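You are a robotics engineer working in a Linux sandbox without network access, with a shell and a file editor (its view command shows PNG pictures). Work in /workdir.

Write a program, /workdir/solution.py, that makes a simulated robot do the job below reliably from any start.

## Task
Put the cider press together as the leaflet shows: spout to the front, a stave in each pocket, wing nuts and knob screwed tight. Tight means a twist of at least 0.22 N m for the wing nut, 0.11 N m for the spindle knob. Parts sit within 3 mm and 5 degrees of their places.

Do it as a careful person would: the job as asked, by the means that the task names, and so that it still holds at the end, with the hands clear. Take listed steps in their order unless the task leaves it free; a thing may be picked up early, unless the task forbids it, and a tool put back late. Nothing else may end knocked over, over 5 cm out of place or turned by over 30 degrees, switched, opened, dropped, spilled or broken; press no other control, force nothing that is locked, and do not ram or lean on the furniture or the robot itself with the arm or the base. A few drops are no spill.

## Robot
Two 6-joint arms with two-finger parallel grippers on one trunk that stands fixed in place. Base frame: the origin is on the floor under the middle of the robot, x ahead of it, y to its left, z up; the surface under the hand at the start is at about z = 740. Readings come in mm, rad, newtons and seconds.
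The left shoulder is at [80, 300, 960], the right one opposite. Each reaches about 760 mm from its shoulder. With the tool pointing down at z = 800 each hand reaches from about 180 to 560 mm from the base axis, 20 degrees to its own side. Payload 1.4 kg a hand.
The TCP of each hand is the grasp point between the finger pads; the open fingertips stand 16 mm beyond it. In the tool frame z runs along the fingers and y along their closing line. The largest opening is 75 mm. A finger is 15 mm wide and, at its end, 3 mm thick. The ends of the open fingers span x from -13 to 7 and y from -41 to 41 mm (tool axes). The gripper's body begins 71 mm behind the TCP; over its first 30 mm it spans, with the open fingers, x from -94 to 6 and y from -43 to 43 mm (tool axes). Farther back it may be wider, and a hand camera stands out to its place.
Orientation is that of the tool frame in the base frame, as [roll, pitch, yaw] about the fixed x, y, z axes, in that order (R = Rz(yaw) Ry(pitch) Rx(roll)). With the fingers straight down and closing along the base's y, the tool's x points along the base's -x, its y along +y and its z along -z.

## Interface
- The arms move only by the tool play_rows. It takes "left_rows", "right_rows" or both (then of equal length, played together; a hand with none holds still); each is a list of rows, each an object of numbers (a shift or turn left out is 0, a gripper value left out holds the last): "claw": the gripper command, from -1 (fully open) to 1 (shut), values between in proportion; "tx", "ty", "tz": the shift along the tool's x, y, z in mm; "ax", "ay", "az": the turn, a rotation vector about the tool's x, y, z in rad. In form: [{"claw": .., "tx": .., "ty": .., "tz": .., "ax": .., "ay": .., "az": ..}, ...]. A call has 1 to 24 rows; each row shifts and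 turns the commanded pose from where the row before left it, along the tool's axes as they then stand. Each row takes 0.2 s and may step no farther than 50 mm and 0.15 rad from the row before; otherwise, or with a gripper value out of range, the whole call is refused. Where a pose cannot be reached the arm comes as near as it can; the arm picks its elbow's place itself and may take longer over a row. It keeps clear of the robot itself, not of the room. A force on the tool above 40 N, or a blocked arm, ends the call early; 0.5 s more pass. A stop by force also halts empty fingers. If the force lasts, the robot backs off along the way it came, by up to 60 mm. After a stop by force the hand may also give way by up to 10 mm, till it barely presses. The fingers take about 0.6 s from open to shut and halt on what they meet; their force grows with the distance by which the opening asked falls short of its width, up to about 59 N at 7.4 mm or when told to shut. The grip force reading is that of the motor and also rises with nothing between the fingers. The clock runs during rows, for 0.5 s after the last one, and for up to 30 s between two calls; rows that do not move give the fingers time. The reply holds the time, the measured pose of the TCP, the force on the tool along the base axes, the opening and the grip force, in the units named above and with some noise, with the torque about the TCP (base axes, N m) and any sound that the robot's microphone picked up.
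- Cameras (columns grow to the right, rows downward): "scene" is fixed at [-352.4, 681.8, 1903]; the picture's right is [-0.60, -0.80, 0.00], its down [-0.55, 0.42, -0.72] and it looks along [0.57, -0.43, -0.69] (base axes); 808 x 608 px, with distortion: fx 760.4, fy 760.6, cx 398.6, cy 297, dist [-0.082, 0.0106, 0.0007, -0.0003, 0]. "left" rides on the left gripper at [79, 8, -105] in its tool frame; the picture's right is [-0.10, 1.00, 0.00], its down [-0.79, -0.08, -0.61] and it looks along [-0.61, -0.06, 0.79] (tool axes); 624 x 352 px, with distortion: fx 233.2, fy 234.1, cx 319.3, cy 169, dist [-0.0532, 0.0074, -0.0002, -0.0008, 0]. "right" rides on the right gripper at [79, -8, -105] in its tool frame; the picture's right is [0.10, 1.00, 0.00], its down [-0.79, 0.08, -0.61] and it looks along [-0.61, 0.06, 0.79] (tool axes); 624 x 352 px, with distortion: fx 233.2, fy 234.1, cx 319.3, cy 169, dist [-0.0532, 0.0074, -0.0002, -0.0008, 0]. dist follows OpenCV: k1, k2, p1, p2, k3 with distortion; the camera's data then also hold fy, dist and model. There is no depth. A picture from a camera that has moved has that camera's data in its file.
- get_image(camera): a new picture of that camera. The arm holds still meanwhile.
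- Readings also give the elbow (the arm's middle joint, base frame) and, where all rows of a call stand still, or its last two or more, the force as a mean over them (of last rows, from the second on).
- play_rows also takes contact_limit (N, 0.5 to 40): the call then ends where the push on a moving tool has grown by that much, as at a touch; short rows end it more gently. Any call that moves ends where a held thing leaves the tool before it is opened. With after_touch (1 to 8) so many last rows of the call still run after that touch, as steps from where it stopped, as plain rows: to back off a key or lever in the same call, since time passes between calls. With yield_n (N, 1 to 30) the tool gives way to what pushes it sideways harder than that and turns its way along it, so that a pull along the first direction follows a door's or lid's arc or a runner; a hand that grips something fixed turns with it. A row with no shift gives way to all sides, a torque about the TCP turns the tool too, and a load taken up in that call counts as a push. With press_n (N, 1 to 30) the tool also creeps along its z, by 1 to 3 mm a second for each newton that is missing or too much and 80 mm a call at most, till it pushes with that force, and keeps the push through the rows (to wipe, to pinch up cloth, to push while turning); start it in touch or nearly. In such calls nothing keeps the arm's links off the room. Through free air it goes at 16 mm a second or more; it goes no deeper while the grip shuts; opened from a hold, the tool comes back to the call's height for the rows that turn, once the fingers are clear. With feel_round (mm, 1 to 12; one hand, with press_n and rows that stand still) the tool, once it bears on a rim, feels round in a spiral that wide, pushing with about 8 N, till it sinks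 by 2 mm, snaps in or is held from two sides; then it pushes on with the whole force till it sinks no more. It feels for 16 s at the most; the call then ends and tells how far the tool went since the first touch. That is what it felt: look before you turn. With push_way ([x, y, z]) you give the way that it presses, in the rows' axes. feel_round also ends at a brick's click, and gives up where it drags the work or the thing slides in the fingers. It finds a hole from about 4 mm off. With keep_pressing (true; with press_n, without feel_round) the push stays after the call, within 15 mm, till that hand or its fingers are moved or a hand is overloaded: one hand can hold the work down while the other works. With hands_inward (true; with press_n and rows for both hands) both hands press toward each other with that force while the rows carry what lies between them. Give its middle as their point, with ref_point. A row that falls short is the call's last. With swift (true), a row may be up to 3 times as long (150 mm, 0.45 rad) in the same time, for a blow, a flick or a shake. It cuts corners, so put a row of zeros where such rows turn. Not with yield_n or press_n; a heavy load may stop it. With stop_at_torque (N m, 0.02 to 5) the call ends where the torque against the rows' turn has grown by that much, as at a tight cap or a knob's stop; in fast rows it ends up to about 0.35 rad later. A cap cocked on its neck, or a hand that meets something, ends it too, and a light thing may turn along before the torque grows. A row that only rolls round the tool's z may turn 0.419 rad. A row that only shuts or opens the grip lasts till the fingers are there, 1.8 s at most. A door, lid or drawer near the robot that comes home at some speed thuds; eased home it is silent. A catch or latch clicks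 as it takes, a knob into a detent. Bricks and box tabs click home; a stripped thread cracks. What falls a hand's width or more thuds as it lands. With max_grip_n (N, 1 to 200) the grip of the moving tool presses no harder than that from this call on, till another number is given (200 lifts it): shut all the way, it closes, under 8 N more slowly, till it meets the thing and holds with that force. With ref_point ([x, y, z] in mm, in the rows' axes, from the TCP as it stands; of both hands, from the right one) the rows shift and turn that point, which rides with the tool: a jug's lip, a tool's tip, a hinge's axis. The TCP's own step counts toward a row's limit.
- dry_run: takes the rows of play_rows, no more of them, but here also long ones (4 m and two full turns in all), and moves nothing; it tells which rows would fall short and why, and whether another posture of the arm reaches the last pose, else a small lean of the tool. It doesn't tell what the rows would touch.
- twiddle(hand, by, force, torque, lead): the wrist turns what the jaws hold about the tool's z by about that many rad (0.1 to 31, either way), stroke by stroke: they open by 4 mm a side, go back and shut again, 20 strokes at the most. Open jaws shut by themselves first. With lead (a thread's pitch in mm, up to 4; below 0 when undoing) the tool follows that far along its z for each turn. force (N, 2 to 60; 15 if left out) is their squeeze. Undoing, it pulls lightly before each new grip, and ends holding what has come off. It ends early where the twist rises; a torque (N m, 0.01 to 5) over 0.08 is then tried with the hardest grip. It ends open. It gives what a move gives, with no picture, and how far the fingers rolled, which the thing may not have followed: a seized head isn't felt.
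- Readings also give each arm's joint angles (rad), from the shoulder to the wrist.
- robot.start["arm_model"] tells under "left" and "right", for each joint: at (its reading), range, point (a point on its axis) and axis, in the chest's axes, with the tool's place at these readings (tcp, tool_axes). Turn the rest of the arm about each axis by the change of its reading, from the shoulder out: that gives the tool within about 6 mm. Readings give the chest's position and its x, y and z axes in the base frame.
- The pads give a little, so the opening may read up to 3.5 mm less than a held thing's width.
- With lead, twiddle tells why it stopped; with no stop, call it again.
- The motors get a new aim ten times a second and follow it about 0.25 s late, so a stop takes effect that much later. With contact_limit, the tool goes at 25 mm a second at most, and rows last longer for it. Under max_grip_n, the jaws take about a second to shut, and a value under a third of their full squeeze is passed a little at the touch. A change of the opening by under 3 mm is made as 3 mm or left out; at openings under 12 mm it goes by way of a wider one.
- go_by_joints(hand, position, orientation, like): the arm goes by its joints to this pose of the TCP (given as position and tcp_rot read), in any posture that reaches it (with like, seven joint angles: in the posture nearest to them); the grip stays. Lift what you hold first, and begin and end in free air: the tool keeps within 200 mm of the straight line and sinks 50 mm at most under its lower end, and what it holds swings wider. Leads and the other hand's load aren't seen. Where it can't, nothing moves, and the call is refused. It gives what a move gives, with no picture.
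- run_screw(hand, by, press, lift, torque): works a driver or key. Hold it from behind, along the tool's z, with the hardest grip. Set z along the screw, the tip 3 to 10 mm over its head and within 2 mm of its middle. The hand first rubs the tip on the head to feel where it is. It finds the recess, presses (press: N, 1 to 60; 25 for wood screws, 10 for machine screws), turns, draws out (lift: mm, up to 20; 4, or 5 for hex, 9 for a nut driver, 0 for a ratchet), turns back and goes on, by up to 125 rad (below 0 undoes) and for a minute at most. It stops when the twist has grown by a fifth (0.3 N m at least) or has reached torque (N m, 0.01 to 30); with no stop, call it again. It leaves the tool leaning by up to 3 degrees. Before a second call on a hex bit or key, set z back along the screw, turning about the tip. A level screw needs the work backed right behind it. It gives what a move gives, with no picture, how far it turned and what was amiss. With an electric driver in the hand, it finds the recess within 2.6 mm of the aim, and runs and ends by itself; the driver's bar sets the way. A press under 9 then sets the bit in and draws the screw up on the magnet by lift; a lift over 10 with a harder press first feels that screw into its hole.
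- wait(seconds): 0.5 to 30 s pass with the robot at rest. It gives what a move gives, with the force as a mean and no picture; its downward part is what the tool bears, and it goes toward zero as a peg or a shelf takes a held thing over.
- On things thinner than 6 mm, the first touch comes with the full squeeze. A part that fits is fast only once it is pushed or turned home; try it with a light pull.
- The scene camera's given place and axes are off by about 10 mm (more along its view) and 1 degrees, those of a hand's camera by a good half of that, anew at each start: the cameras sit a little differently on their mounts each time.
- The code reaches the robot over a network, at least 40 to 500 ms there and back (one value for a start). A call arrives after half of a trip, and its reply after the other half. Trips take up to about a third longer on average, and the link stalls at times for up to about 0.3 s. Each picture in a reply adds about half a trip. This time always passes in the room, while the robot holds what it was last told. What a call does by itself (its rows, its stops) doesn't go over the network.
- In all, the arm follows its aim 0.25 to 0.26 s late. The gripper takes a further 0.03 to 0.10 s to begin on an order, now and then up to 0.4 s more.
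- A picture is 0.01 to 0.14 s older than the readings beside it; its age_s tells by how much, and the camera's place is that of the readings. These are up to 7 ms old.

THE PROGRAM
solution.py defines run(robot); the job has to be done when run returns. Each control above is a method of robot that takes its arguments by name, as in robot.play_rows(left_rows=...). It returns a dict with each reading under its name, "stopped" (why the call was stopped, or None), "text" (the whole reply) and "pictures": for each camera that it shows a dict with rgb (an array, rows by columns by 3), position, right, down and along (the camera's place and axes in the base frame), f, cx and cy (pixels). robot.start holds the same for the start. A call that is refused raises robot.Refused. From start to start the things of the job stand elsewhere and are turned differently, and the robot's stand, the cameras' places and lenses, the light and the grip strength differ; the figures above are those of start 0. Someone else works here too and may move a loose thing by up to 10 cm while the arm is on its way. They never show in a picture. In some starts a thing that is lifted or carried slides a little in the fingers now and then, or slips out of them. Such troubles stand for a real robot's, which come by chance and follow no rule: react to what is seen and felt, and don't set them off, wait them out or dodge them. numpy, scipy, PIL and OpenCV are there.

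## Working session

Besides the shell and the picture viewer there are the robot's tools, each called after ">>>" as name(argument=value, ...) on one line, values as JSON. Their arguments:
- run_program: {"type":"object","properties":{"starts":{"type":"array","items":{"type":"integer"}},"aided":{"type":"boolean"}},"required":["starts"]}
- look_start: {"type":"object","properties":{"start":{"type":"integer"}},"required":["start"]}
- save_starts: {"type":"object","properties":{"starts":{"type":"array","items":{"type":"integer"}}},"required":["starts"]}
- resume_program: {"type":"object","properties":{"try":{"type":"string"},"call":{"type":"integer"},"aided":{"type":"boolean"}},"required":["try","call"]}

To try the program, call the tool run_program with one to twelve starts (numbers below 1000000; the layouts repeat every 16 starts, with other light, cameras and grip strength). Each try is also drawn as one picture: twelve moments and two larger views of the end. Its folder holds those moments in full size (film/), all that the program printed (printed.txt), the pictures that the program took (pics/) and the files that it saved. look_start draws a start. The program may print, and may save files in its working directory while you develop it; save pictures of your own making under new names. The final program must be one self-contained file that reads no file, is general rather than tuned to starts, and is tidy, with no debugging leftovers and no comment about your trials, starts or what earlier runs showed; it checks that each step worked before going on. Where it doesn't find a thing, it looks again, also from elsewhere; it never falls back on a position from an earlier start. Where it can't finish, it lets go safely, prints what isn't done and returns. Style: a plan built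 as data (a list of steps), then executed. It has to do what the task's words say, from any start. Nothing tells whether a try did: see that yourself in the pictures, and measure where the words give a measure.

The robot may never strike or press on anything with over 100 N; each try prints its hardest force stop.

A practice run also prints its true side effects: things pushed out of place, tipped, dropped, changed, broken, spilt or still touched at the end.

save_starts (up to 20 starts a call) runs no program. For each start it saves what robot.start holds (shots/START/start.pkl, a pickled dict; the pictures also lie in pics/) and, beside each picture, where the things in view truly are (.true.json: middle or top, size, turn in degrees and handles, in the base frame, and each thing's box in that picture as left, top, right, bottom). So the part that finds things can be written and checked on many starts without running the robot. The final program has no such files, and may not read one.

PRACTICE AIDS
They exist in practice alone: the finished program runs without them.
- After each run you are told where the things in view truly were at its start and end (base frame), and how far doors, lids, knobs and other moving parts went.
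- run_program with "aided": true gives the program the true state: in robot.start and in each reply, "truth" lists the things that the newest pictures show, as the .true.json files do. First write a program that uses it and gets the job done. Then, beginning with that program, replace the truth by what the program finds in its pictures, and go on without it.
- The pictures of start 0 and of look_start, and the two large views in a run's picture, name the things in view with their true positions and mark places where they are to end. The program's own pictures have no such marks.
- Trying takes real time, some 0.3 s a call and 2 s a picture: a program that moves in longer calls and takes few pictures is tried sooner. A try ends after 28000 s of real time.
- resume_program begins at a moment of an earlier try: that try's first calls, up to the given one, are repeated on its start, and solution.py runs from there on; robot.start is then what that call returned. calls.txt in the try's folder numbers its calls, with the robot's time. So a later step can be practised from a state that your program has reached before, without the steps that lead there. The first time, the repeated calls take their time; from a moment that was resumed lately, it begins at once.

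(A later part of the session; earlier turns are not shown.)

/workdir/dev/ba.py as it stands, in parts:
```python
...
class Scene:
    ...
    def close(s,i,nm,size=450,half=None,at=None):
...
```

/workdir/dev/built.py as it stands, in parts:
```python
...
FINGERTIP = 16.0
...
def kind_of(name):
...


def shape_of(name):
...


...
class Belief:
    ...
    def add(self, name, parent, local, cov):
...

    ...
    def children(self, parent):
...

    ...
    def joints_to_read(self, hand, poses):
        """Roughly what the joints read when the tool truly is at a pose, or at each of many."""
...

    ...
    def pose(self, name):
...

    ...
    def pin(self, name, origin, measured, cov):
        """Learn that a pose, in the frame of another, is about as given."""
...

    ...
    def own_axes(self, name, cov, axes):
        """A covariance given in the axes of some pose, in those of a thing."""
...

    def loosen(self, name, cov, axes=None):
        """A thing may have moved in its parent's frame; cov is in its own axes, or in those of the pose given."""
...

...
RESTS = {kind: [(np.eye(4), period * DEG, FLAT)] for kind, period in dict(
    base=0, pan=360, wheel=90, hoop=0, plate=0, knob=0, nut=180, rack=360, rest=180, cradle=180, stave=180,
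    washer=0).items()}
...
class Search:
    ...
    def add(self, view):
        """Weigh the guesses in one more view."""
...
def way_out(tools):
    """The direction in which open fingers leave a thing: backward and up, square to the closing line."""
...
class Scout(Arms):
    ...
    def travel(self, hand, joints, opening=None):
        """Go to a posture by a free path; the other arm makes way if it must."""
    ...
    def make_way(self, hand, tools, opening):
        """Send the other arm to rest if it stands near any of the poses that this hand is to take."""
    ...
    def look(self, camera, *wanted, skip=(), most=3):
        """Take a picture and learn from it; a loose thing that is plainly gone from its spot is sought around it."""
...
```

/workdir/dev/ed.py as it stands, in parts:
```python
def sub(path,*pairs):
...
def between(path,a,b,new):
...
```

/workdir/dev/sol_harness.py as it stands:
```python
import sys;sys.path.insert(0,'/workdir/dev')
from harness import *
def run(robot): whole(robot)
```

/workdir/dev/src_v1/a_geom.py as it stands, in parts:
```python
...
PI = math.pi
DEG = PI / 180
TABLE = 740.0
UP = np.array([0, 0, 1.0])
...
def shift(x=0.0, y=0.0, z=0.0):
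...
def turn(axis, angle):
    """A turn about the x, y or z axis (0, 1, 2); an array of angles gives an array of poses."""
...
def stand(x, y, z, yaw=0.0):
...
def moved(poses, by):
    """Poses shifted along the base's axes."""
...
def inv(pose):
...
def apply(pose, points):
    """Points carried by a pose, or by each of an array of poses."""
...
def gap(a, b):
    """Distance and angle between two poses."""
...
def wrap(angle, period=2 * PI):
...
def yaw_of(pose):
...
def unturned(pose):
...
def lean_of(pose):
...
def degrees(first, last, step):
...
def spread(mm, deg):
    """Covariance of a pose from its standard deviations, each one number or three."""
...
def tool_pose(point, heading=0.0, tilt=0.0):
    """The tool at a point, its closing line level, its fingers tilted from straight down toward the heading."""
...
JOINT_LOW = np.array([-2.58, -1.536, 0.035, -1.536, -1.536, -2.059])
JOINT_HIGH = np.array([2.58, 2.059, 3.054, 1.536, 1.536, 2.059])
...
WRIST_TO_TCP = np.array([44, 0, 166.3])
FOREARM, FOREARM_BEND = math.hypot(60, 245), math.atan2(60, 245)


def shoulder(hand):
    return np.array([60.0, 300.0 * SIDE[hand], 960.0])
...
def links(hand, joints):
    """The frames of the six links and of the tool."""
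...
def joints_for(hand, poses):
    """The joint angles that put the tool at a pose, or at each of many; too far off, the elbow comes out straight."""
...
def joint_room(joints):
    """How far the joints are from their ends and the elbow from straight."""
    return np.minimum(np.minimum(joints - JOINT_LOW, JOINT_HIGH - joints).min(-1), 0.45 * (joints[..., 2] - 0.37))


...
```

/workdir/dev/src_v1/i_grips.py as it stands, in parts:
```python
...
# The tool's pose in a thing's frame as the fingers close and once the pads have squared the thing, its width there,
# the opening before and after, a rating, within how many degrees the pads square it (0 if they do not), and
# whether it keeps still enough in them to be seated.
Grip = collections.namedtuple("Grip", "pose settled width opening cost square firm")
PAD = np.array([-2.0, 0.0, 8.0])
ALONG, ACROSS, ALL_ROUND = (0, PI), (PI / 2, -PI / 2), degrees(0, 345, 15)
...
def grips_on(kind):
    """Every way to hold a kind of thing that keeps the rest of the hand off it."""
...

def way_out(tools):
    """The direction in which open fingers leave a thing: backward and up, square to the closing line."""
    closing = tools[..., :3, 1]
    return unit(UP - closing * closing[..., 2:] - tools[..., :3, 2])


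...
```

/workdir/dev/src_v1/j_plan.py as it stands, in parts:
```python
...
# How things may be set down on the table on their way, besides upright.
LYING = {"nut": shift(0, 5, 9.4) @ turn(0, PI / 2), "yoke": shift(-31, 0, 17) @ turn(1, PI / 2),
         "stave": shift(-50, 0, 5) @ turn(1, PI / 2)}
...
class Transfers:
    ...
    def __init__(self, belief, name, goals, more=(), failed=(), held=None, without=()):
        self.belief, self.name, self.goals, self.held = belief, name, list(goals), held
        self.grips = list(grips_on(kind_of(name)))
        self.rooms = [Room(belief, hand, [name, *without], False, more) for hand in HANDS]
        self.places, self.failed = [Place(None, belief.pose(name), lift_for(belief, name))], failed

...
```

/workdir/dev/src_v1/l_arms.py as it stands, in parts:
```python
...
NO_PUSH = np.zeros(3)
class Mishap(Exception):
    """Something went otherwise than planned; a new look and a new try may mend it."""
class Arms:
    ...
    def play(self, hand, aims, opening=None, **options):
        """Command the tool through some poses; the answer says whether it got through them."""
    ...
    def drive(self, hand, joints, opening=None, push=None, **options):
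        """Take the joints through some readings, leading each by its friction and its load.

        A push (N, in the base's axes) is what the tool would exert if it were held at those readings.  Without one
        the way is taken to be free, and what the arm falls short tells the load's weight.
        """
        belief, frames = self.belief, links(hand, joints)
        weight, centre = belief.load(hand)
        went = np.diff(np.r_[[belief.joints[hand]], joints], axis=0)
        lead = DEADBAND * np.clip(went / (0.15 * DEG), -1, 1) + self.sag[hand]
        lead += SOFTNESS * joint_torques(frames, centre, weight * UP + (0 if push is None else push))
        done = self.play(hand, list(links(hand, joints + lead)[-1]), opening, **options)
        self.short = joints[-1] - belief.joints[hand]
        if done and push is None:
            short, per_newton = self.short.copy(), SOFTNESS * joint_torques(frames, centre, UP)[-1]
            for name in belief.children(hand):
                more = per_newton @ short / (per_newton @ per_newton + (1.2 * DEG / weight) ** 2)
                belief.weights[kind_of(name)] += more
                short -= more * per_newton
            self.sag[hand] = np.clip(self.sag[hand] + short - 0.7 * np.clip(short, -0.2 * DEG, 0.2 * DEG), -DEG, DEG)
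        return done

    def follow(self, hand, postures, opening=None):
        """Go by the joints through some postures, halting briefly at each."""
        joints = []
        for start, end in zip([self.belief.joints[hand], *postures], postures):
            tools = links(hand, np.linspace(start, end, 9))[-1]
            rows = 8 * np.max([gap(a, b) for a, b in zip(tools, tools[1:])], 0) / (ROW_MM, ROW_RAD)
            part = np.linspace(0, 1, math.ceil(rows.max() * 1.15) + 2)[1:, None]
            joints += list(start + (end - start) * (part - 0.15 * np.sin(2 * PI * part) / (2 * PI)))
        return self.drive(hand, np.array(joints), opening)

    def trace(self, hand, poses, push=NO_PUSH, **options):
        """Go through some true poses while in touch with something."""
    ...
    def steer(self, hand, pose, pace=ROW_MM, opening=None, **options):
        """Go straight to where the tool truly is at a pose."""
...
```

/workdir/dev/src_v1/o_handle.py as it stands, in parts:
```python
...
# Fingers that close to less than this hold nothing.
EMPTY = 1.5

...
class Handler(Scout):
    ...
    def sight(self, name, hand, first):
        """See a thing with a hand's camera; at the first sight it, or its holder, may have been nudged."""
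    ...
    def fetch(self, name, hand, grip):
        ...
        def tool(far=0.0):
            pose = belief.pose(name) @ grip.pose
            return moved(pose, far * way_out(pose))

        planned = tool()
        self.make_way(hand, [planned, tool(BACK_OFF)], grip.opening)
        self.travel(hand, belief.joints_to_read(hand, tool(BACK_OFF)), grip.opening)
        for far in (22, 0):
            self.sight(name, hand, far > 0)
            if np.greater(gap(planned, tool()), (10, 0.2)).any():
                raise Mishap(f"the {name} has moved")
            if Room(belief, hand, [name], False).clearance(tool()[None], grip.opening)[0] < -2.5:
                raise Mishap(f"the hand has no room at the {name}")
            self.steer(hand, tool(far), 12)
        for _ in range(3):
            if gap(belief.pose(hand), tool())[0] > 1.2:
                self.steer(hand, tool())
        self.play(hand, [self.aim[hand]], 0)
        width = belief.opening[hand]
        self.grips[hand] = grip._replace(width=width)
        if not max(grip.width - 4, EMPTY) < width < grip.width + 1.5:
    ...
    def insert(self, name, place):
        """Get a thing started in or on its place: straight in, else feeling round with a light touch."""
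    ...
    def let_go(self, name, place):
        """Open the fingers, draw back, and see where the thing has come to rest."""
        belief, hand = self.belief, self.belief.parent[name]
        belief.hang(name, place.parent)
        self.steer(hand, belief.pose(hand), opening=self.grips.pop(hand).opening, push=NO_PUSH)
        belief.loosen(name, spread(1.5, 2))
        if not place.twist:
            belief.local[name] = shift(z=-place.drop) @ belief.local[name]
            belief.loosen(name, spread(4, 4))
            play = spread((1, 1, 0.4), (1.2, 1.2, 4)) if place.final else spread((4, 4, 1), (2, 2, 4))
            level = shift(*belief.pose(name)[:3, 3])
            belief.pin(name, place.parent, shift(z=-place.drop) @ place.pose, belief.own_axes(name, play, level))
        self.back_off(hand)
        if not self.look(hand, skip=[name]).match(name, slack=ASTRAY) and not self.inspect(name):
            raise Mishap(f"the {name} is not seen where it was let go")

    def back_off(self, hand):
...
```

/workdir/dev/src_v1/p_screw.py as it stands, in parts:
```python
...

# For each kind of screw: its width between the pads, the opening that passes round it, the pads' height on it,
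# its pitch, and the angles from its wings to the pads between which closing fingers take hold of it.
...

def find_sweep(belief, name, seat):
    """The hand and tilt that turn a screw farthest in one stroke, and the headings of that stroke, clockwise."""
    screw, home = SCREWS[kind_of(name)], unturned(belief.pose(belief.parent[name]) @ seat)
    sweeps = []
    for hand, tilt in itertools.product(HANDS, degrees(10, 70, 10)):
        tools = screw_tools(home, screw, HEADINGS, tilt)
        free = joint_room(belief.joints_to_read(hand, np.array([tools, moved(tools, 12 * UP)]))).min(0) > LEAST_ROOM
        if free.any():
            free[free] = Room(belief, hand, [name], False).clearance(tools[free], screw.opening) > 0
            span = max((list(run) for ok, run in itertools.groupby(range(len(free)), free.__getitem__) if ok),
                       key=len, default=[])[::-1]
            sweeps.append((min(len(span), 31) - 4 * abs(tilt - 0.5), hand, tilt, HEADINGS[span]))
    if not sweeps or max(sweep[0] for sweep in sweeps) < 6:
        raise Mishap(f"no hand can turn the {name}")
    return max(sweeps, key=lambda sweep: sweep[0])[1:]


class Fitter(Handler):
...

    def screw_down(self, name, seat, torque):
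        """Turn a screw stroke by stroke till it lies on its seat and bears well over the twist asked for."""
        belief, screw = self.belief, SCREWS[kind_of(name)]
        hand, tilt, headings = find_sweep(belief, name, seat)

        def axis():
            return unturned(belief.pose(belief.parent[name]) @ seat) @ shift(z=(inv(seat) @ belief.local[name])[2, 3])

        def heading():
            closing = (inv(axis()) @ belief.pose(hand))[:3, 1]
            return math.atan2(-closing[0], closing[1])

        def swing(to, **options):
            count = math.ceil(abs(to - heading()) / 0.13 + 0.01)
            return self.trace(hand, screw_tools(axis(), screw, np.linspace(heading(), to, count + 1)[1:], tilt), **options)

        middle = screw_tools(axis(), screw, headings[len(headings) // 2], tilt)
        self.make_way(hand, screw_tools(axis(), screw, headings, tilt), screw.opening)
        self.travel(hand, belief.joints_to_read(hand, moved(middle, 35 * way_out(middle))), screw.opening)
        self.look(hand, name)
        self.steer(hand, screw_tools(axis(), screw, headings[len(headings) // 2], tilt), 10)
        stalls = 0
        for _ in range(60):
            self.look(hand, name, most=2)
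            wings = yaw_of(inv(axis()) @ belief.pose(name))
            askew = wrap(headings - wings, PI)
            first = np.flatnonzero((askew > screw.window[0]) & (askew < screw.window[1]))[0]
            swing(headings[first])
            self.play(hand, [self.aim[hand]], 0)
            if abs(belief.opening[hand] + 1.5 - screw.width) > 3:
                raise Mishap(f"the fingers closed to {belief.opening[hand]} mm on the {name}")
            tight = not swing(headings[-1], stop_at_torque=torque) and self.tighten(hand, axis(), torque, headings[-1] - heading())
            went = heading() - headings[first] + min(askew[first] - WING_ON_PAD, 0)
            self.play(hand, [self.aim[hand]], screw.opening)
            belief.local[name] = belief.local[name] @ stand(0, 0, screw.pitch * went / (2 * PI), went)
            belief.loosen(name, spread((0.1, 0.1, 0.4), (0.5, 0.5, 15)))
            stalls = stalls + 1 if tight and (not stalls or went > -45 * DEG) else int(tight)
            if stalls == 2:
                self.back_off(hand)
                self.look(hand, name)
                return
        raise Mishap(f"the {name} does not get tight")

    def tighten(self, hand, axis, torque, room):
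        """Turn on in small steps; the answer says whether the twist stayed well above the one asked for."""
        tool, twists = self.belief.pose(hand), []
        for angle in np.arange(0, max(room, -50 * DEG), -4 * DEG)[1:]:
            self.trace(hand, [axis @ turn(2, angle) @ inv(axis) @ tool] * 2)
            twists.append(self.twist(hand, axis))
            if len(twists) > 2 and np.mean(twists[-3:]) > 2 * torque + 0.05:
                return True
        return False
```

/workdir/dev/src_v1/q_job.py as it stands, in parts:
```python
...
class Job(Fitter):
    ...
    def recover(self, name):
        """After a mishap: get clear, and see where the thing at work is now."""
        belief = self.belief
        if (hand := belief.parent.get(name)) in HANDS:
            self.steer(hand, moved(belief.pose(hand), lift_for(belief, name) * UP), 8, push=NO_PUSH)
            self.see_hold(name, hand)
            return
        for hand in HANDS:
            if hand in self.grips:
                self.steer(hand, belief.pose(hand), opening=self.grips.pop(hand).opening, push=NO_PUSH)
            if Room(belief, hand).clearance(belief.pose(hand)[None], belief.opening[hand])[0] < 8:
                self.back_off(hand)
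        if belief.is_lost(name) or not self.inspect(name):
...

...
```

```bash
cd /workdir; cat > /tmp/e1.py <<'E'
import sys;sys.path.insert(0,'dev')
from ed import *
sub('src/l_arms.py',
'''        done = self.play(hand, list(links(hand, joints + lead)[-1]), opening, **options)
''','''        aims = np.clip(joints + lead, np.maximum(JOINT_LOW, (-PI, -PI, STRAIGHT, -PI, -PI, -PI)) + 0.005, JOINT_HIGH - 0.005)
        done = self.play(hand, list(links(hand, aims)[-1]), opening, **options)
''',
'''        """Go by the joints through some postures, halting briefly at each."""
        joints = []
''','''        """Go by the joints through some postures, halting briefly at each.

        Where an empty hand ends well off the last one, the robot's aim has come apart from the one kept here.
        """
        joints, sag = [], self.sag[hand]
''',
'''        return self.drive(hand, np.array(joints), opening)
''','''        done = self.drive(hand, np.array(joints), opening)
        if done and not self.belief.children(hand) and np.abs(self.short).max() > 2 * DEG:
            self.aim[hand], self.sag[hand] = links(hand, joints_for(hand, self.aim[hand]) - self.short)[-1], sag
            done = self.drive(hand, np.array(joints[-1:]))
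        return done
''')
sub('src/a_geom.py','''FOREARM, FOREARM_BEND = math.hypot(60, 245), math.atan2(60, 245)
''','''FOREARM, FOREARM_BEND = math.hypot(60, 245), math.atan2(60, 245)
# The elbow's angle at which the arm is as good as straight.
STRAIGHT = 0.37
''','(joints[..., 2] - 0.37)','(joints[..., 2] - STRAIGHT)')
sub('src/o_handle.py','EMPTY = 1.5','EMPTY = 0.6')
sub('src/q_job.py','''            if hand in self.grips:
                self.steer(hand, belief.pose(hand), opening=self.grips.pop(hand).opening, push=NO_PUSH)
''','''            if hand in self.grips:
                self.steer(hand, belief.pose(hand), opening=self.grips.pop(hand).opening, push=NO_PUSH)
''')
between('src/p_screw.py','# For each kind of screw','def find_sweep','''# For each kind of screw: its width between the pads, the opening that passes round it, the pads' height on it, how
# much lower level fingers take it while there is room, its pitch, and whether it has wings.
Screw = collections.namedtuple("Screw", "width opening height dip pitch winged")
SCREWS = {"nut": Screw(18.8, 58, 12, 4, 1.5, True), "knob": Screw(26, 40, 13.5, 0, 1.25, False)}
# How far a nut's wings can be askew between the shut pads.
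WING_PLAY = 24 * DEG
HEADINGS = degrees(-180, 175, 5)


def screw_tools(axis, screw, headings, tilt):
    """The tool's poses round a screw's axis."""
    return axis @ turn(2, np.asarray(headings)) @ tool_pose((0, 0, screw.height), 0, tilt) @ shift(*-PAD)


''')
between('src/p_screw.py','    def screw_down','    def tighten','''    def screw_down(self, name, seat, torque):
        """Turn a screw stroke by stroke till it lies on its seat and bears well over the twist asked for."""
        belief, screw = self.belief, SCREWS[kind_of(name)]
        hand, tilt, headings = find_sweep(belief, name, seat)

        def height():
            return (inv(seat) @ belief.local[name])[2, 3]

        def axis():
            level = max(height() - screw.dip * math.sin(tilt) ** 4, min(height(), -1))
            return unturned(belief.pose(belief.parent[name]) @ seat) @ shift(z=level)

        def tools(at):
            return screw_tools(axis(), screw, at, tilt)

        def heading():
            closing = (inv(axis()) @ belief.pose(hand))[:3, 1]
            return math.atan2(-closing[0], closing[1])

        def swing(to, **options):
            count = math.ceil(abs(to - heading()) / 0.13 + 0.01)
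            return self.trace(hand, tools(np.linspace(heading(), to, count + 1)[1:]), **options)

        middle = tools(headings[len(headings) // 2])
        self.make_way(hand, tools(headings), screw.opening)
        self.travel(hand, belief.joints_to_read(hand, moved(middle, 35 * way_out(middle))), screw.opening)
        self.look(hand, name)
        self.steer(hand, tools(headings[len(headings) // 2]), 10)
        stalls = misses = 0
        for _ in range(60):
            self.look(hand, name, most=2)
            askew = screw.winged * wrap(headings - yaw_of(inv(axis()) @ belief.pose(name)), PI)
            beyond = np.maximum(np.maximum(-askew - WING_PLAY - 16 * DEG * (height() > 1), askew - 0.7 * WING_PLAY), 0)
            first = (headings - 6 * beyond)[:-3].argmax()
            swing(headings[first])
            for _ in range(2):
                if gap(belief.pose(hand), tools(headings[first]))[0] > 2:
                    self.steer(hand, tools(headings[first]))
            self.play(hand, [self.aim[hand]], 0)
            width, tight, went = belief.opening[hand], False, 0.0
            if held := -4.5 < width - screw.width < 1.5 + 8 * screw.winged:
                tight = (not swing(headings[-1], stop_at_torque=torque)
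                         and self.tighten(hand, axis(), torque, headings[-1] - heading()))
                went = heading() - headings[first] + askew[first] - np.clip(askew[first], -WING_PLAY, WING_PLAY)
            self.play(hand, [self.aim[hand]], screw.opening)
            belief.local[name] = belief.local[name] @ stand(0, 0, screw.pitch * went / (2 * PI), went)
            belief.loosen(name, spread((0.1, 0.1, 0.4), (0.5, 0.5, 15)) * (1 if held else 4))
            if (misses := misses + (not held)) > 3:
                raise Mishap(f"the fingers closed to {width} mm on the {name}")
            stalls = stalls + 1 if tight and (not stalls or went > -45 * DEG) else int(tight)
            if stalls == 2:
                self.back_off(hand)
                self.look(hand, name)
                return
        raise Mishap(f"the {name} does not get tight")

''')
E
python /tmp/e1.py; sed -n '/^def spread/,/^$/p' src/*.py; grep -n "def wrap" -A4 src/a_geom.py; cat dev/ed.py
```

```text
def spread(mm, deg):
    """Covariance of a pose from its standard deviations, each one number or three."""
    return np.diag(np.r_[np.broadcast_to(mm, 3), np.broadcast_to(deg, 3) * DEG] ** 2)

112:def wrap(angle, period=2 * PI):
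113-    return (angle + period / 2) % period - period / 2
114-
115-
116-def yaw_of(pose):
def sub(path,*pairs):
    p='/workdir/'+path;s=open(p).read()
    for a,b in zip(pairs[::2],pairs[1::2]):
        assert s.count(a)==1,(path,s.count(a),a)
        s=s.replace(a,b)
    open(p,'w').write(s)
def between(path,a,b,new):
    p='/workdir/'+path;s=open(p).read();assert s.count(a)==1,(s.count(a),a);i=s.index(a);j=s.index(b,i) if b else len(s)
    open(p,'w').write(s[:i]+new+s[j:])
```

```bash
cd /workdir; cat src/c_hand.py; sed -n '/^def tool_pose/,/^$/p' src/a_geom.py; sed -n 1,40p src/h_sight.py; cat /tmp/s1.txt /tmp/s2.txt | grep -o -E "^[0-9]+:[0-9]+ [0-9]+s|[a-z]+( [12])?\*? e[0-9]+ m[-0-9/]+" | tr '\n' ' '
```

```text
# ---------------------------------------------------------------- the gripper

# Lines that a hand's camera sees on its own open gripper (the right one; the left one is its mirror image).
GRIPPER_LINES = (
    ((5.9, -40.6, 12.8), (6.5, -44.8, -13.3), (5.5, -61.2, -50.0), (3.8, -62.5, -67.6)),
    ((3.9, -37.8, 15.5), (-7.9, -37.3, 12.9), (-44.6, -39.35, -28.5)),
    ((5.8, 40.6, 12.9), (6.2, 44.8, -12.6), (6.3, 62.4, -54.7), (6.15, 62.45, -62.7), (-33.8, 61.9, -63.0)),
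    ((3.4, 37.85, 15.8), (-7.6, 37.3, 13.3), (-56.2, 40.4, -40.8)),
    ((6.65, -27.1, -64.7), (6.6, -6.5, -64.65)), ((3.05, -2.15, -65.0), (5.65, -2.75, -74.3)),
    ((1.2, -63.0, -69.6), (-37.2, -63.1, -69.5)), ((6.15, 62.45, -62.7), (4.0, 44.4, -61.7)),
    ((-1.1, -0.9, -71.0), (-1.0, 17.5, -71.05)), ((6.4, -23.2, -81.15), (6.35, 22.2, -81.1)),
    ((6.35, -23.2, -77.75), (7.2, 22.4, -78.25)))
FULL_OPENING = 75.0
FINGERTIP = 16.0


def gripper_wire(hand):
    wires = [np.array(wire) * (1, -SIDE[hand], 1) for wire in GRIPPER_LINES]
    return Shape([], [pair for wire in wires for pair in zip(wire, wire[1:])])


def camera_mount(hand):
    """Where a hand's camera is meant to sit in the tool's frame."""
    along = unit(np.array([-0.609, -0.0605 * SIDE[hand], 0.791]))
    right = unit(np.cross(along, (0, 0, 1.0)))
    return frame(np.c_[right, np.cross(along, right), along], (79, 7.8 * SIDE[hand], -105))


def slab(sections, stuff):
    """A solid through level rectangles, each given as z, (x from, to), (y from, to)."""
    points = np.array([(xs[i], ys[j], z) for z, xs, ys in sections for i, j in ((0, 0), (1, 0), (1, 1), (0, 1))], float)
    last = 4 * len(sections) - 4
    faces = [[3, 2, 1, 0], [last, last + 1, last + 2, last + 3]]
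    for k, i in itertools.product(range(0, last, 4), range(4)):
        a, b = k + i, k + (i + 1) % 4
        faces += [[a, b, b + 4], [a, b + 4, a + 4]]
    return points, faces, stuff


# A finger from root to tip: z, how far back it reaches in x, and its thickness.  Its front is at x = 6.3.
FINGER = ((-70, -93, 25.5), (-53, -93, 25), (-44, -62, 21), (-13, -31, 7.5), (13, -8, 3), (16, -4, 2.5))


@functools.lru_cache(None)
def gripper_shape(opening, grow=0.0):
    """The fingers, the body and the camera, grown all round by a margin."""
    pieces = [block((-94, 7 + grow), (-44 - grow, 44 + grow), (-101, -62 + grow), "black")]
    for sign in (-1, 1):
        pieces.append(slab([(z + grow * (z > 0), (back - grow, 6.3 + grow),
                             sorted((sign * (opening / 2 - grow), sign * (opening / 2 + thick + grow))))
                            for z, back, thick in FINGER], "black"))
    solids = [box((-94, 7), (-44, 44), (-101, -62))]
    solids += [box((back, 6.3), (-opening / 2 - thick, opening / 2 + thick), (z, below[0]))
               for (z, back, thick), below in zip(FINGER, FINGER[1:])]
    return Shape(pieces, solids=solids)


def boxes(stuff, *ranges):
    return Shape([block(*r, stuff) for r in ranges], solids=[box(*r) for r in ranges])


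GRIPPER_BODY = boxes("black", ((-94, 7), (-44, 44), (-101, -62)))
# The upper arm, the forearm, the wrist and the hand's stem with its camera, by the link that carries each.
LIMBS = {1: boxes("black", ((-36, 36), (-42, 42), (-36, 300))),
         2: boxes("black", ((-92, 36), (-38, 38), (-36, 70)), ((-88, -30), (-30, 30), (70, 275))),
         3: boxes("black", ((-80, 36), (-36, 36), (-32, 106))),
         5: boxes("black", ((-32, 32), (-32, 32), (20, 66)), ((32, 108), (-14, 14), (44, 66)),
                  ((106, 142), (-24, 24), (40, 76)))}
# The robot's own slab, its mast and the feet of its arms.
TRUNK = boxes("black", ((-100, 172), (-447, 447), (783, 860)), ((-85, 15), (-45, 45), (860, 1500)),
              ((20, 142), (238, 362), (860, 1010)), ((20, 142), (-362, -238), (860, 1010)))


@functools.lru_cache(None)
def finger_points(opening):
    """Points on the outlines and faces of both fingers, dense toward the tips."""
    zs, backs, thicks = np.transpose(FINGER)
    points = []
    for z in (16, 14.5, 13, 10, 7, 3, -2, -7, -13, -20, -28, -36, -44, -53, -62, -70):
        back, thick = np.interp(z, zs, backs), np.interp(z, zs, thicks)
        front = np.interp(z, (13, 16), (6.3, 4))
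        for x in np.linspace(back, front, math.ceil((front - back) / (4 if z > 0 else 10)) + 1):
            points += [(x, sign * (opening / 2 + y), z) for sign in (-1, 1) for y in (0, thick)]
    return np.array(points)
def tool_pose(point, heading=0.0, tilt=0.0):
    """The tool at a point, its closing line level, its fingers tilted from straight down toward the heading."""
    return stand(*point, heading) @ turn(1, PI - tilt)

# ---------------------------------------------------------------- seeing and finding things

FLAT = spread((12, 12, 0.15), (0.1, 0.1, 12))
# How things may lie: their pose over the spot they rest on, the period of their yaw, and the doubt about the pose.
RESTS = {kind: [(np.eye(4), period * DEG, FLAT)] for kind, period in dict(
    base=0, pan=360, wheel=90, hoop=0, plate=0, knob=0, nut=180, rack=360, rest=180, cradle=180, stave=180,
    washer=0).items()}
RESTS["leaflet"] = [(np.eye(4), 0, spread((12, 12, 2), (0.5, 1, 12)))]
RESTS["nut"].append((shift(0, 5, 9.4) @ turn(0, PI / 2), 2 * PI, spread((12, 2, 12), (30, 12, 30))))
RESTS["stave"].append((shift(-50, 0, 4.6) @ turn(1, PI / 2), PI, spread((0.5, 12, 12), (12, 0.5, 0.5))))
RESTS["yoke"] = [(shift(z=4), PI, spread((12, 12, 6), (8, 3, 12))),
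                 (shift(-31, 0, 24) @ turn(1, PI / 2), 2 * PI, spread((10, 12, 12), (12, 6, 6)))]
# The heights above the table at which a fallen thing may lie, on or against another, and what they add to the doubt.
FLOORS = ((0, spread(0, 0)), (10, spread(12, 14)), (25, spread(2, 1)))
# A pose for a sought thing: how much speaks for it, the doubt about it, and what the thing is then on.
Guess = collections.namedtuple("Guess", "merit pose doubt parent")
SURE, BEYOND_DOUBT, PAR, COLOUR, SHAKY = 3.0, 200.0, 0.5, 0.5, spread(1.5, 0.5)
PERCHED, CREPT = spread(1.2, (2, 2, 4)), spread(1.2, 0.8)
# These stand about square to the robot.
SQUARE_YAWS = {"base": degrees(-10, 10, 10), "leaflet": degrees(-24, 24, 6)}


@functools.lru_cache(None)
def sought_shape(kind, held):
    """A thing as it is sought: with what it holds, and the leaflet with the bare table at its foot."""
    pieces = list(SHAPES[kind].pieces)
    for name in held:
        pieces += [(apply(CONTENTS[kind][name], points), faces, stuff) for points, faces, stuff in shape_of(name).pieces]
    if kind == "leaflet":
        pieces.append(block((-45, -2), (-205, 205), (-1, 0), "table"))
    return Shape(pieces, SHAPES[kind].marks)


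class View:
    """A picture from one camera, by which the belief is corrected and in which things are sought."""

    def __init__(self, belief, camera, data):
        self.belief, self.camera, self.picture, self.fits = belief, camera + " camera", Picture(data), {}
        self.picture.table_tint, self.joints = belief.table_tints.get(self.camera), dict(belief.joints)
        self.robot = [item for name, item in belief.shapes(self.camera).items() if name not in belief.things()]
040:100 50s knob* e25 m30/13 040:101 47s cradle e9 m205/-9 knob e10 m48/0 040:102 46s 040:103 49s 040:107 43s base e12 m612/-9 rack e13 m347/-9 nut 1* e11 m55/53 nut 2 e11 m51/0 knob e11 m50/1 037:7 49s 038:18 49s knob* e8 m46/2 038:19 43s 038:20 51s 038:23 41s 
```

```bash
cd /workdir; for f in loosen pin own_axes hang lose is_lost load; do sed -n "/    def $f(/,/^$/p" src/f_belief.py; done; sed -n '/^class Search/,$p' src/h_sight.py
```

```text
    def loosen(self, name, cov, axes=None):
        """A thing may have moved in its parent's frame; cov is in its own axes, or in those of the pose given."""
        self.cov[self.slots[name], self.slots[name]] += cov if axes is None else self.own_axes(name, cov, axes)

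    def pin(self, name, origin, measured, cov):
        """Learn that a pose, in the frame of another, is about as given."""
        pose, slopes, _ = self.relation(name, origin)
        info = np.linalg.inv(cov)
        self.learn(slopes, info, info @ six_of(inv(pose) @ measured))

    def own_axes(self, name, cov, axes):
        """A covariance given in the axes of some pose, in those of a thing."""
        into = adjoint(inv(self.pose(name)) @ axes)
        return into @ cov @ into.T

    def hang(self, name, parent):
        """From now on a thing rides with another parent."""
        pose, slopes, cov = self.relation(name, parent)
        slot, row = self.slots[name], slopes @ self.cov
        self.cov[slot], self.cov[:, slot] = row, row.T
        self.cov[slot, slot] = cov
        self.parent[name], self.local[name], self.tools = parent, pose, {}

    def lose(self, name):
        """Nothing is known of a thing but over which spot it last was; it is kept out of the way, under the table."""
        self.local[name] = moved(self.local[name], (TABLE - 200 - self.middle(name)[2]) * UP)

    def is_lost(self, name):
        return name not in self.local or self.middle(name)[2] < TABLE - 100

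    def load(self, hand):
        """The weight that a hand carries, and where it acts in the tool's frame."""
        for name in self.children(hand):
            return self.weights[kind_of(name)], apply(self.local[name], shape_of(name).middle * UP * 0.8)
        return 0.0, np.zeros(3)

class Search:
    """The search for a thing in some views: each gives guesses by its colours, and all together weigh them."""

    def __init__(self, belief, name):
        self.belief, self.name, self.kind = belief, name, kind_of(name)
        self.held = tuple(child for child in CONTENTS.get(name, ()) if belief.parent.get(child, name) == name)
        self.shape, self.views, self.guesses = sought_shape(self.kind, self.held), [], []

    def add(self, view):
        """Weigh the guesses in one more view."""
        others = view.others(self.name, *self.held)
        self.views.insert(0, (view, view.evidence(self.shape, others), others))
        self.guesses = [self.weigh(guess, self.views[:1]) for guess in self.guesses]

    def scan(self, view, area=None, floors=FLOORS[:1]):
        """Take in the guesses that one of the views gives within an area."""
        views, area = sorted(self.views, key=lambda item: item[0] is not view), self.belief.table if area is None else area
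        for height, give in floors:
            for pose, doubt in view.guesses(self.kind, self.shape, views[0][1], area, TABLE + height):
                if not any(self.alike(pose, other.pose) for other in self.guesses if other.merit > SURE):
                    guess = self.weigh(Guess(0.0, pose, (doubt + give) / 4, None), views)
                    if guess.merit > -SURE and not self.floats(guess.pose):
                        self.guesses.append(guess)

    def propose(self, parent, local, doubt):
        self.guesses.append(self.weigh(Guess(0.0, self.belief.pose(parent) @ local, doubt, parent), self.views))

    def alike(self, pose, other):
        shape = shape_of(self.name)
        return shape.distances(apply(inv(other) @ pose, shape.cloud())).max() < 5

    def floats(self, pose):
        """Whether a thing at a pose would lie in the table, or above it with nothing under it."""
        shape = shape_of(self.name)
        height = apply(pose, shape.points)[:, 2].min() - TABLE
        room = Room(self.belief, "left", [self.name, *self.held], False)
        return height < -8 or height > 6 and room.distances(apply(pose, shape.cloud())).min() > 6

    def weigh(self, guess, views):
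        """A guess, refined view by view and with the merit that their edges and colours add."""
        merit, pose, doubt, parent = guess
        for view, evidence, others in views:
            if merit < -SURE:
                break
            eye = view.eye
            fit = best_fit(view.picture, self.shape, inv(eye) @ pose, doubt + SHAKY, others, 1000, 2)
            if fit.seen >= 6:
                worth, _, open_, whole = view.slide(self.shape, eye @ fit.pose, evidence, 0)
                merit += fit.score(PAR - COLOUR * (worth - 0.3 * open_) / max(open_, 0.45 * whole, 1))
                if fit.support > 0.4:
                    gain = doubt @ np.linalg.inv(doubt + SHAKY + spread(0.02, 0.01))
                    left = np.linalg.inv(np.linalg.inv(doubt + SHAKY + spread(0.02, 0.01)) + FIT_TRUST * fit.info)
                    pose, doubt = pose @ step_of(gain @ fit.offset), doubt - gain @ (doubt - left @ gain.T)
        return Guess(merit, pose, doubt, parent)

    def best(self):
        """The guess with the most merit, if that is enough."""
        guesses = sorted((guess for guess in self.guesses if guess.merit > SURE), key=lambda guess: -guess.merit)
        return next((guess for guess in guesses if not self.belief.clashes(self.name, guess.pose)), None)

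    def settle(self):
        """The belief takes over the best guess; the answer says whether there is one."""
        belief, name, guess = self.belief, self.name, self.best()
        if guess is None:
            return False
        self.guesses = [other for other in self.guesses if not self.alike(other.pose, guess.pose)]
        belief.add(name, guess.parent, inv(belief.pose(guess.parent)) @ guess.pose, 4 * guess.doubt)
        if guess.parent is None:
            belief.loosen(name, spread((200, 200, 0) if len(self.views) == 1 else (2, 2, 0), 0), shift(*guess.pose[:3, 3]))
        for child in self.held:
            belief.add(child, name, CONTENTS[name][child], spread((0.6, 0.6, 0.3), (0.5, 0.5, 1)))
        for member in (name, *self.held):
            self.views[0][0].match(member, 0.35, 1.2)
        return True
```

```bash
cd /workdir; cat > /tmp/e2.py <<'E'
import sys;sys.path.insert(0,'dev')
from ed import *
sub('src/i_grips.py',
'''# the opening before and after, a rating, within how many degrees the pads square it (0 if they do not), and
# whether it keeps still enough in them to be seated.
Grip = collections.namedtuple("Grip", "pose settled width opening cost square firm")
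''','''# the opening before and after, a rating, within how many degrees the pads square it (0 if they do not), whether
# it keeps still enough in them to be seated, and how much lower the fingertips go to bear on the table as they close.
Grip = collections.namedtuple("Grip", "pose settled width opening cost square firm dip", defaults=(0.0,))
''',
'''def way_out(tools):''','''def table_grips(belief, name):
    """Grips on a washer or a fallen nut with the fingertips sliding on the table."""
    kind, pose = kind_of(name), belief.pose(name)
    floor = apply(pose, shape_of(name).points)[:, 2].min()
    if belief.parent[name] is not None or floor > TABLE + 4 or not (kind == "washer" or kind == "nut" and lean_of(pose) > 0.7):
        return []
    height, headings, width = (1, ALL_ROUND, 25) if kind == "washer" else (17, np.add(ACROSS, yaw_of(pose)), 44.5)
    spot = np.r_[(pose @ shift(z=height))[:2, 3], max(floor, TABLE) + 1.6]
    tools = [(tool_pose(spot, heading, tilt) @ shift(-np.clip(tilt * 20, -4, 4), 0, -FINGERTIP), tilt)
             for heading in headings for tilt in degrees(-30, 40, 5)]
    return [Grip(inv(pose) @ tool, inv(pose) @ tool, width, width + 11, 3 + 2 * abs(tilt), 0.0, True, 3.0)
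            for tool, tilt in tools]


def way_out(tools):''')
sub('src/j_plan.py','self.grips = list(grips_on(kind_of(name)))','self.grips = grips_on(kind_of(name)) + table_grips(belief, name)',
'"nut": shift(0, 5, 9.4) @ turn(0, PI / 2), "yoke"','"nut": shift(0, 5, 9.4) @ turn(0, 85 * DEG), "yoke"')
sub('src/o_handle.py',
'''            self.sight(name, hand, far > 0)
''','''            self.sight(name, hand, far > 0)
            if grip.dip:
                grip = min(table_grips(belief, name), default=grip,
                           key=lambda other: gap(planned, belief.pose(name) @ other.pose)[1])
''',
'''        self.play(hand, [self.aim[hand]], 0)
        width = belief.opening[hand]
''','''        if grip.dip:
            self.steer(hand, moved(tool(), -grip.dip * UP), 2, push=-UP)
        self.play(hand, [self.aim[hand]], 0)
        width = belief.opening[hand]
''',
'''            belief.pin(name, place.parent, shift(z=-place.drop) @ place.pose, belief.own_axes(name, play, level))
''','''            belief.pin(name, place.parent, shift(z=-place.drop) @ place.pose, belief.own_axes(name, play, level))
            if lean_of(place.pose) > 0.7:
                belief.loosen(name, RESTS[kind_of(name)][-1][2] / 4)
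''')
E
python /tmp/e2.py; sed -n '/^def yaw_of/,/^$/p' src/a_geom.py; python dev/build.py; cp dev/sol_harness.py solution.py; cat /tmp/s1.txt /tmp/s2.txt | grep -o -E "^[0-9]+:[0-9]+ [0-9]+s|[a-z]+( [12])?\*? e[0-9]+ m[-0-9/]+" | tr '\n' ' '
```

```text
def yaw_of(pose):
    return math.atan2(pose[1, 0] - pose[0, 1], pose[0, 0] + pose[1, 1])

040:100 50s knob* e25 m30/13 040:101 47s cradle e9 m205/-9 knob e10 m48/0 040:102 46s 040:103 49s 040:107 43s base e12 m612/-9 rack e13 m347/-9 nut 1* e11 m55/53 nut 2 e11 m51/0 knob e11 m50/1 040:110 48s 037:7 49s 038:18 49s knob* e8 m46/2 038:19 43s 038:20 51s 038:23 41s 038:24 44s 
```

>>> resume_program(try="040_start103", call=656)

```text
start 103: the program ran to its end; ended at 1784 s after 125 calls; force stops 0; side effects: none; picture: runs/043_start103/film.png
truly, at the start (base frame, mm): juice pan middle [347.0, -266.0, 752.0], turned -104.0 degrees; oak stave middle [308.0, 471.0, 796.0], turned -88.0 degrees; oak stave middle [309.0, 437.0, 796.0], turned -88.0 degrees; oak stave middle [311.0, 403.0, 796.0], turned -88.0 degrees; oak stave middle [312.0, 369.0, 796.0], turned -88.0 degrees; oak stave middle [313.0, 335.0, 796.0], turned -88.0 degrees; oak stave middle [375.0, 456.0, 796.0], turned -88.0 degrees; oak stave middle [376.0, 422.0, 796.0], turned -88.0 degrees; oak stave middle [377.0, 388.0, 796.0], turned -88.0 degrees; oak stave middle [378.0, 354.0, 796.0], turned -88.0 degrees; basket hoop middle [518.0, 473.0, 750.0], turned 175.0 degrees; pressing plate middle [348.0, 632.0, 790.0], turned 144.0 degrees; press yoke middle [619.0, 162.0, 792.0], turned 31.0 degrees; post washer middle [320.0, 178.0, 755.0], turned -86.0 degrees; post washer middle [324.0, 126.0, 755.0], turned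 -86.0 degrees; hand wheel middle [556.0, -53.0, 746.0], turned -88.0 degrees
truly, at the end (base frame, mm): juice pan middle [433.0, 150.0, 778.0], turned -90.0 degrees; oak stave middle [454.0, 96.0, 820.0], turned -80.0 degrees; oak stave middle [455.0, 205.0, 820.0], turned 80.0 degrees; oak stave middle [487.0, 186.0, 820.0], turned -139.0 degrees; oak stave middle [501.0, 150.0, 820.0], turned -178.0 degrees; oak stave middle [418.0, 101.0, 820.0], turned -119.0 degrees; oak stave middle [417.0, 198.0, 820.0], turned -59.0 degrees; oak stave middle [393.0, 131.0, 820.0], turned -159.0 degrees; oak stave middle [393.0, 168.0, 820.0], turned -19.0 degrees; basket hoop middle [447.0, 150.0, 863.0], turned 166.0 degrees; pressing plate middle [445.0, 152.0, 838.0], turned 146.0 degrees; press yoke middle [444.0, 150.0, 949.0], turned -90.0 degrees; post washer middle [445.0, 47.0, 943.0], turned -45.0 degrees; post washer middle [446.0, 252.0, 943.0], turned 165.0 degrees; hand wheel middle [556.0, -53.0, 746.0], turned -88.0 degrees; wing nut middle [286.0, 257.0, 751.0], turned 144.0 degrees
resumed /workdir/runs/040_start103/c0656.pkl step 16 off 0.4
nut: the nut 2 has slipped out of the fingers
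nut: the fingers closed to 10.1 mm on the nut 2
nut: the fingers closed to 0.0 mm on the nut 2
nut: no grip takes the nut 2 to its place
nut: no grip takes the nut 2 to its place
nut: no grip takes the nut 2 to its place
nut: no grip takes the nut 2 to its place
nut: no grip takes the nut 2 to its place
nut: no grip takes the nut 2 to its place
nut: no grip takes the nut 2 to its place
step 16 MISHAP the nut is not in its place
```

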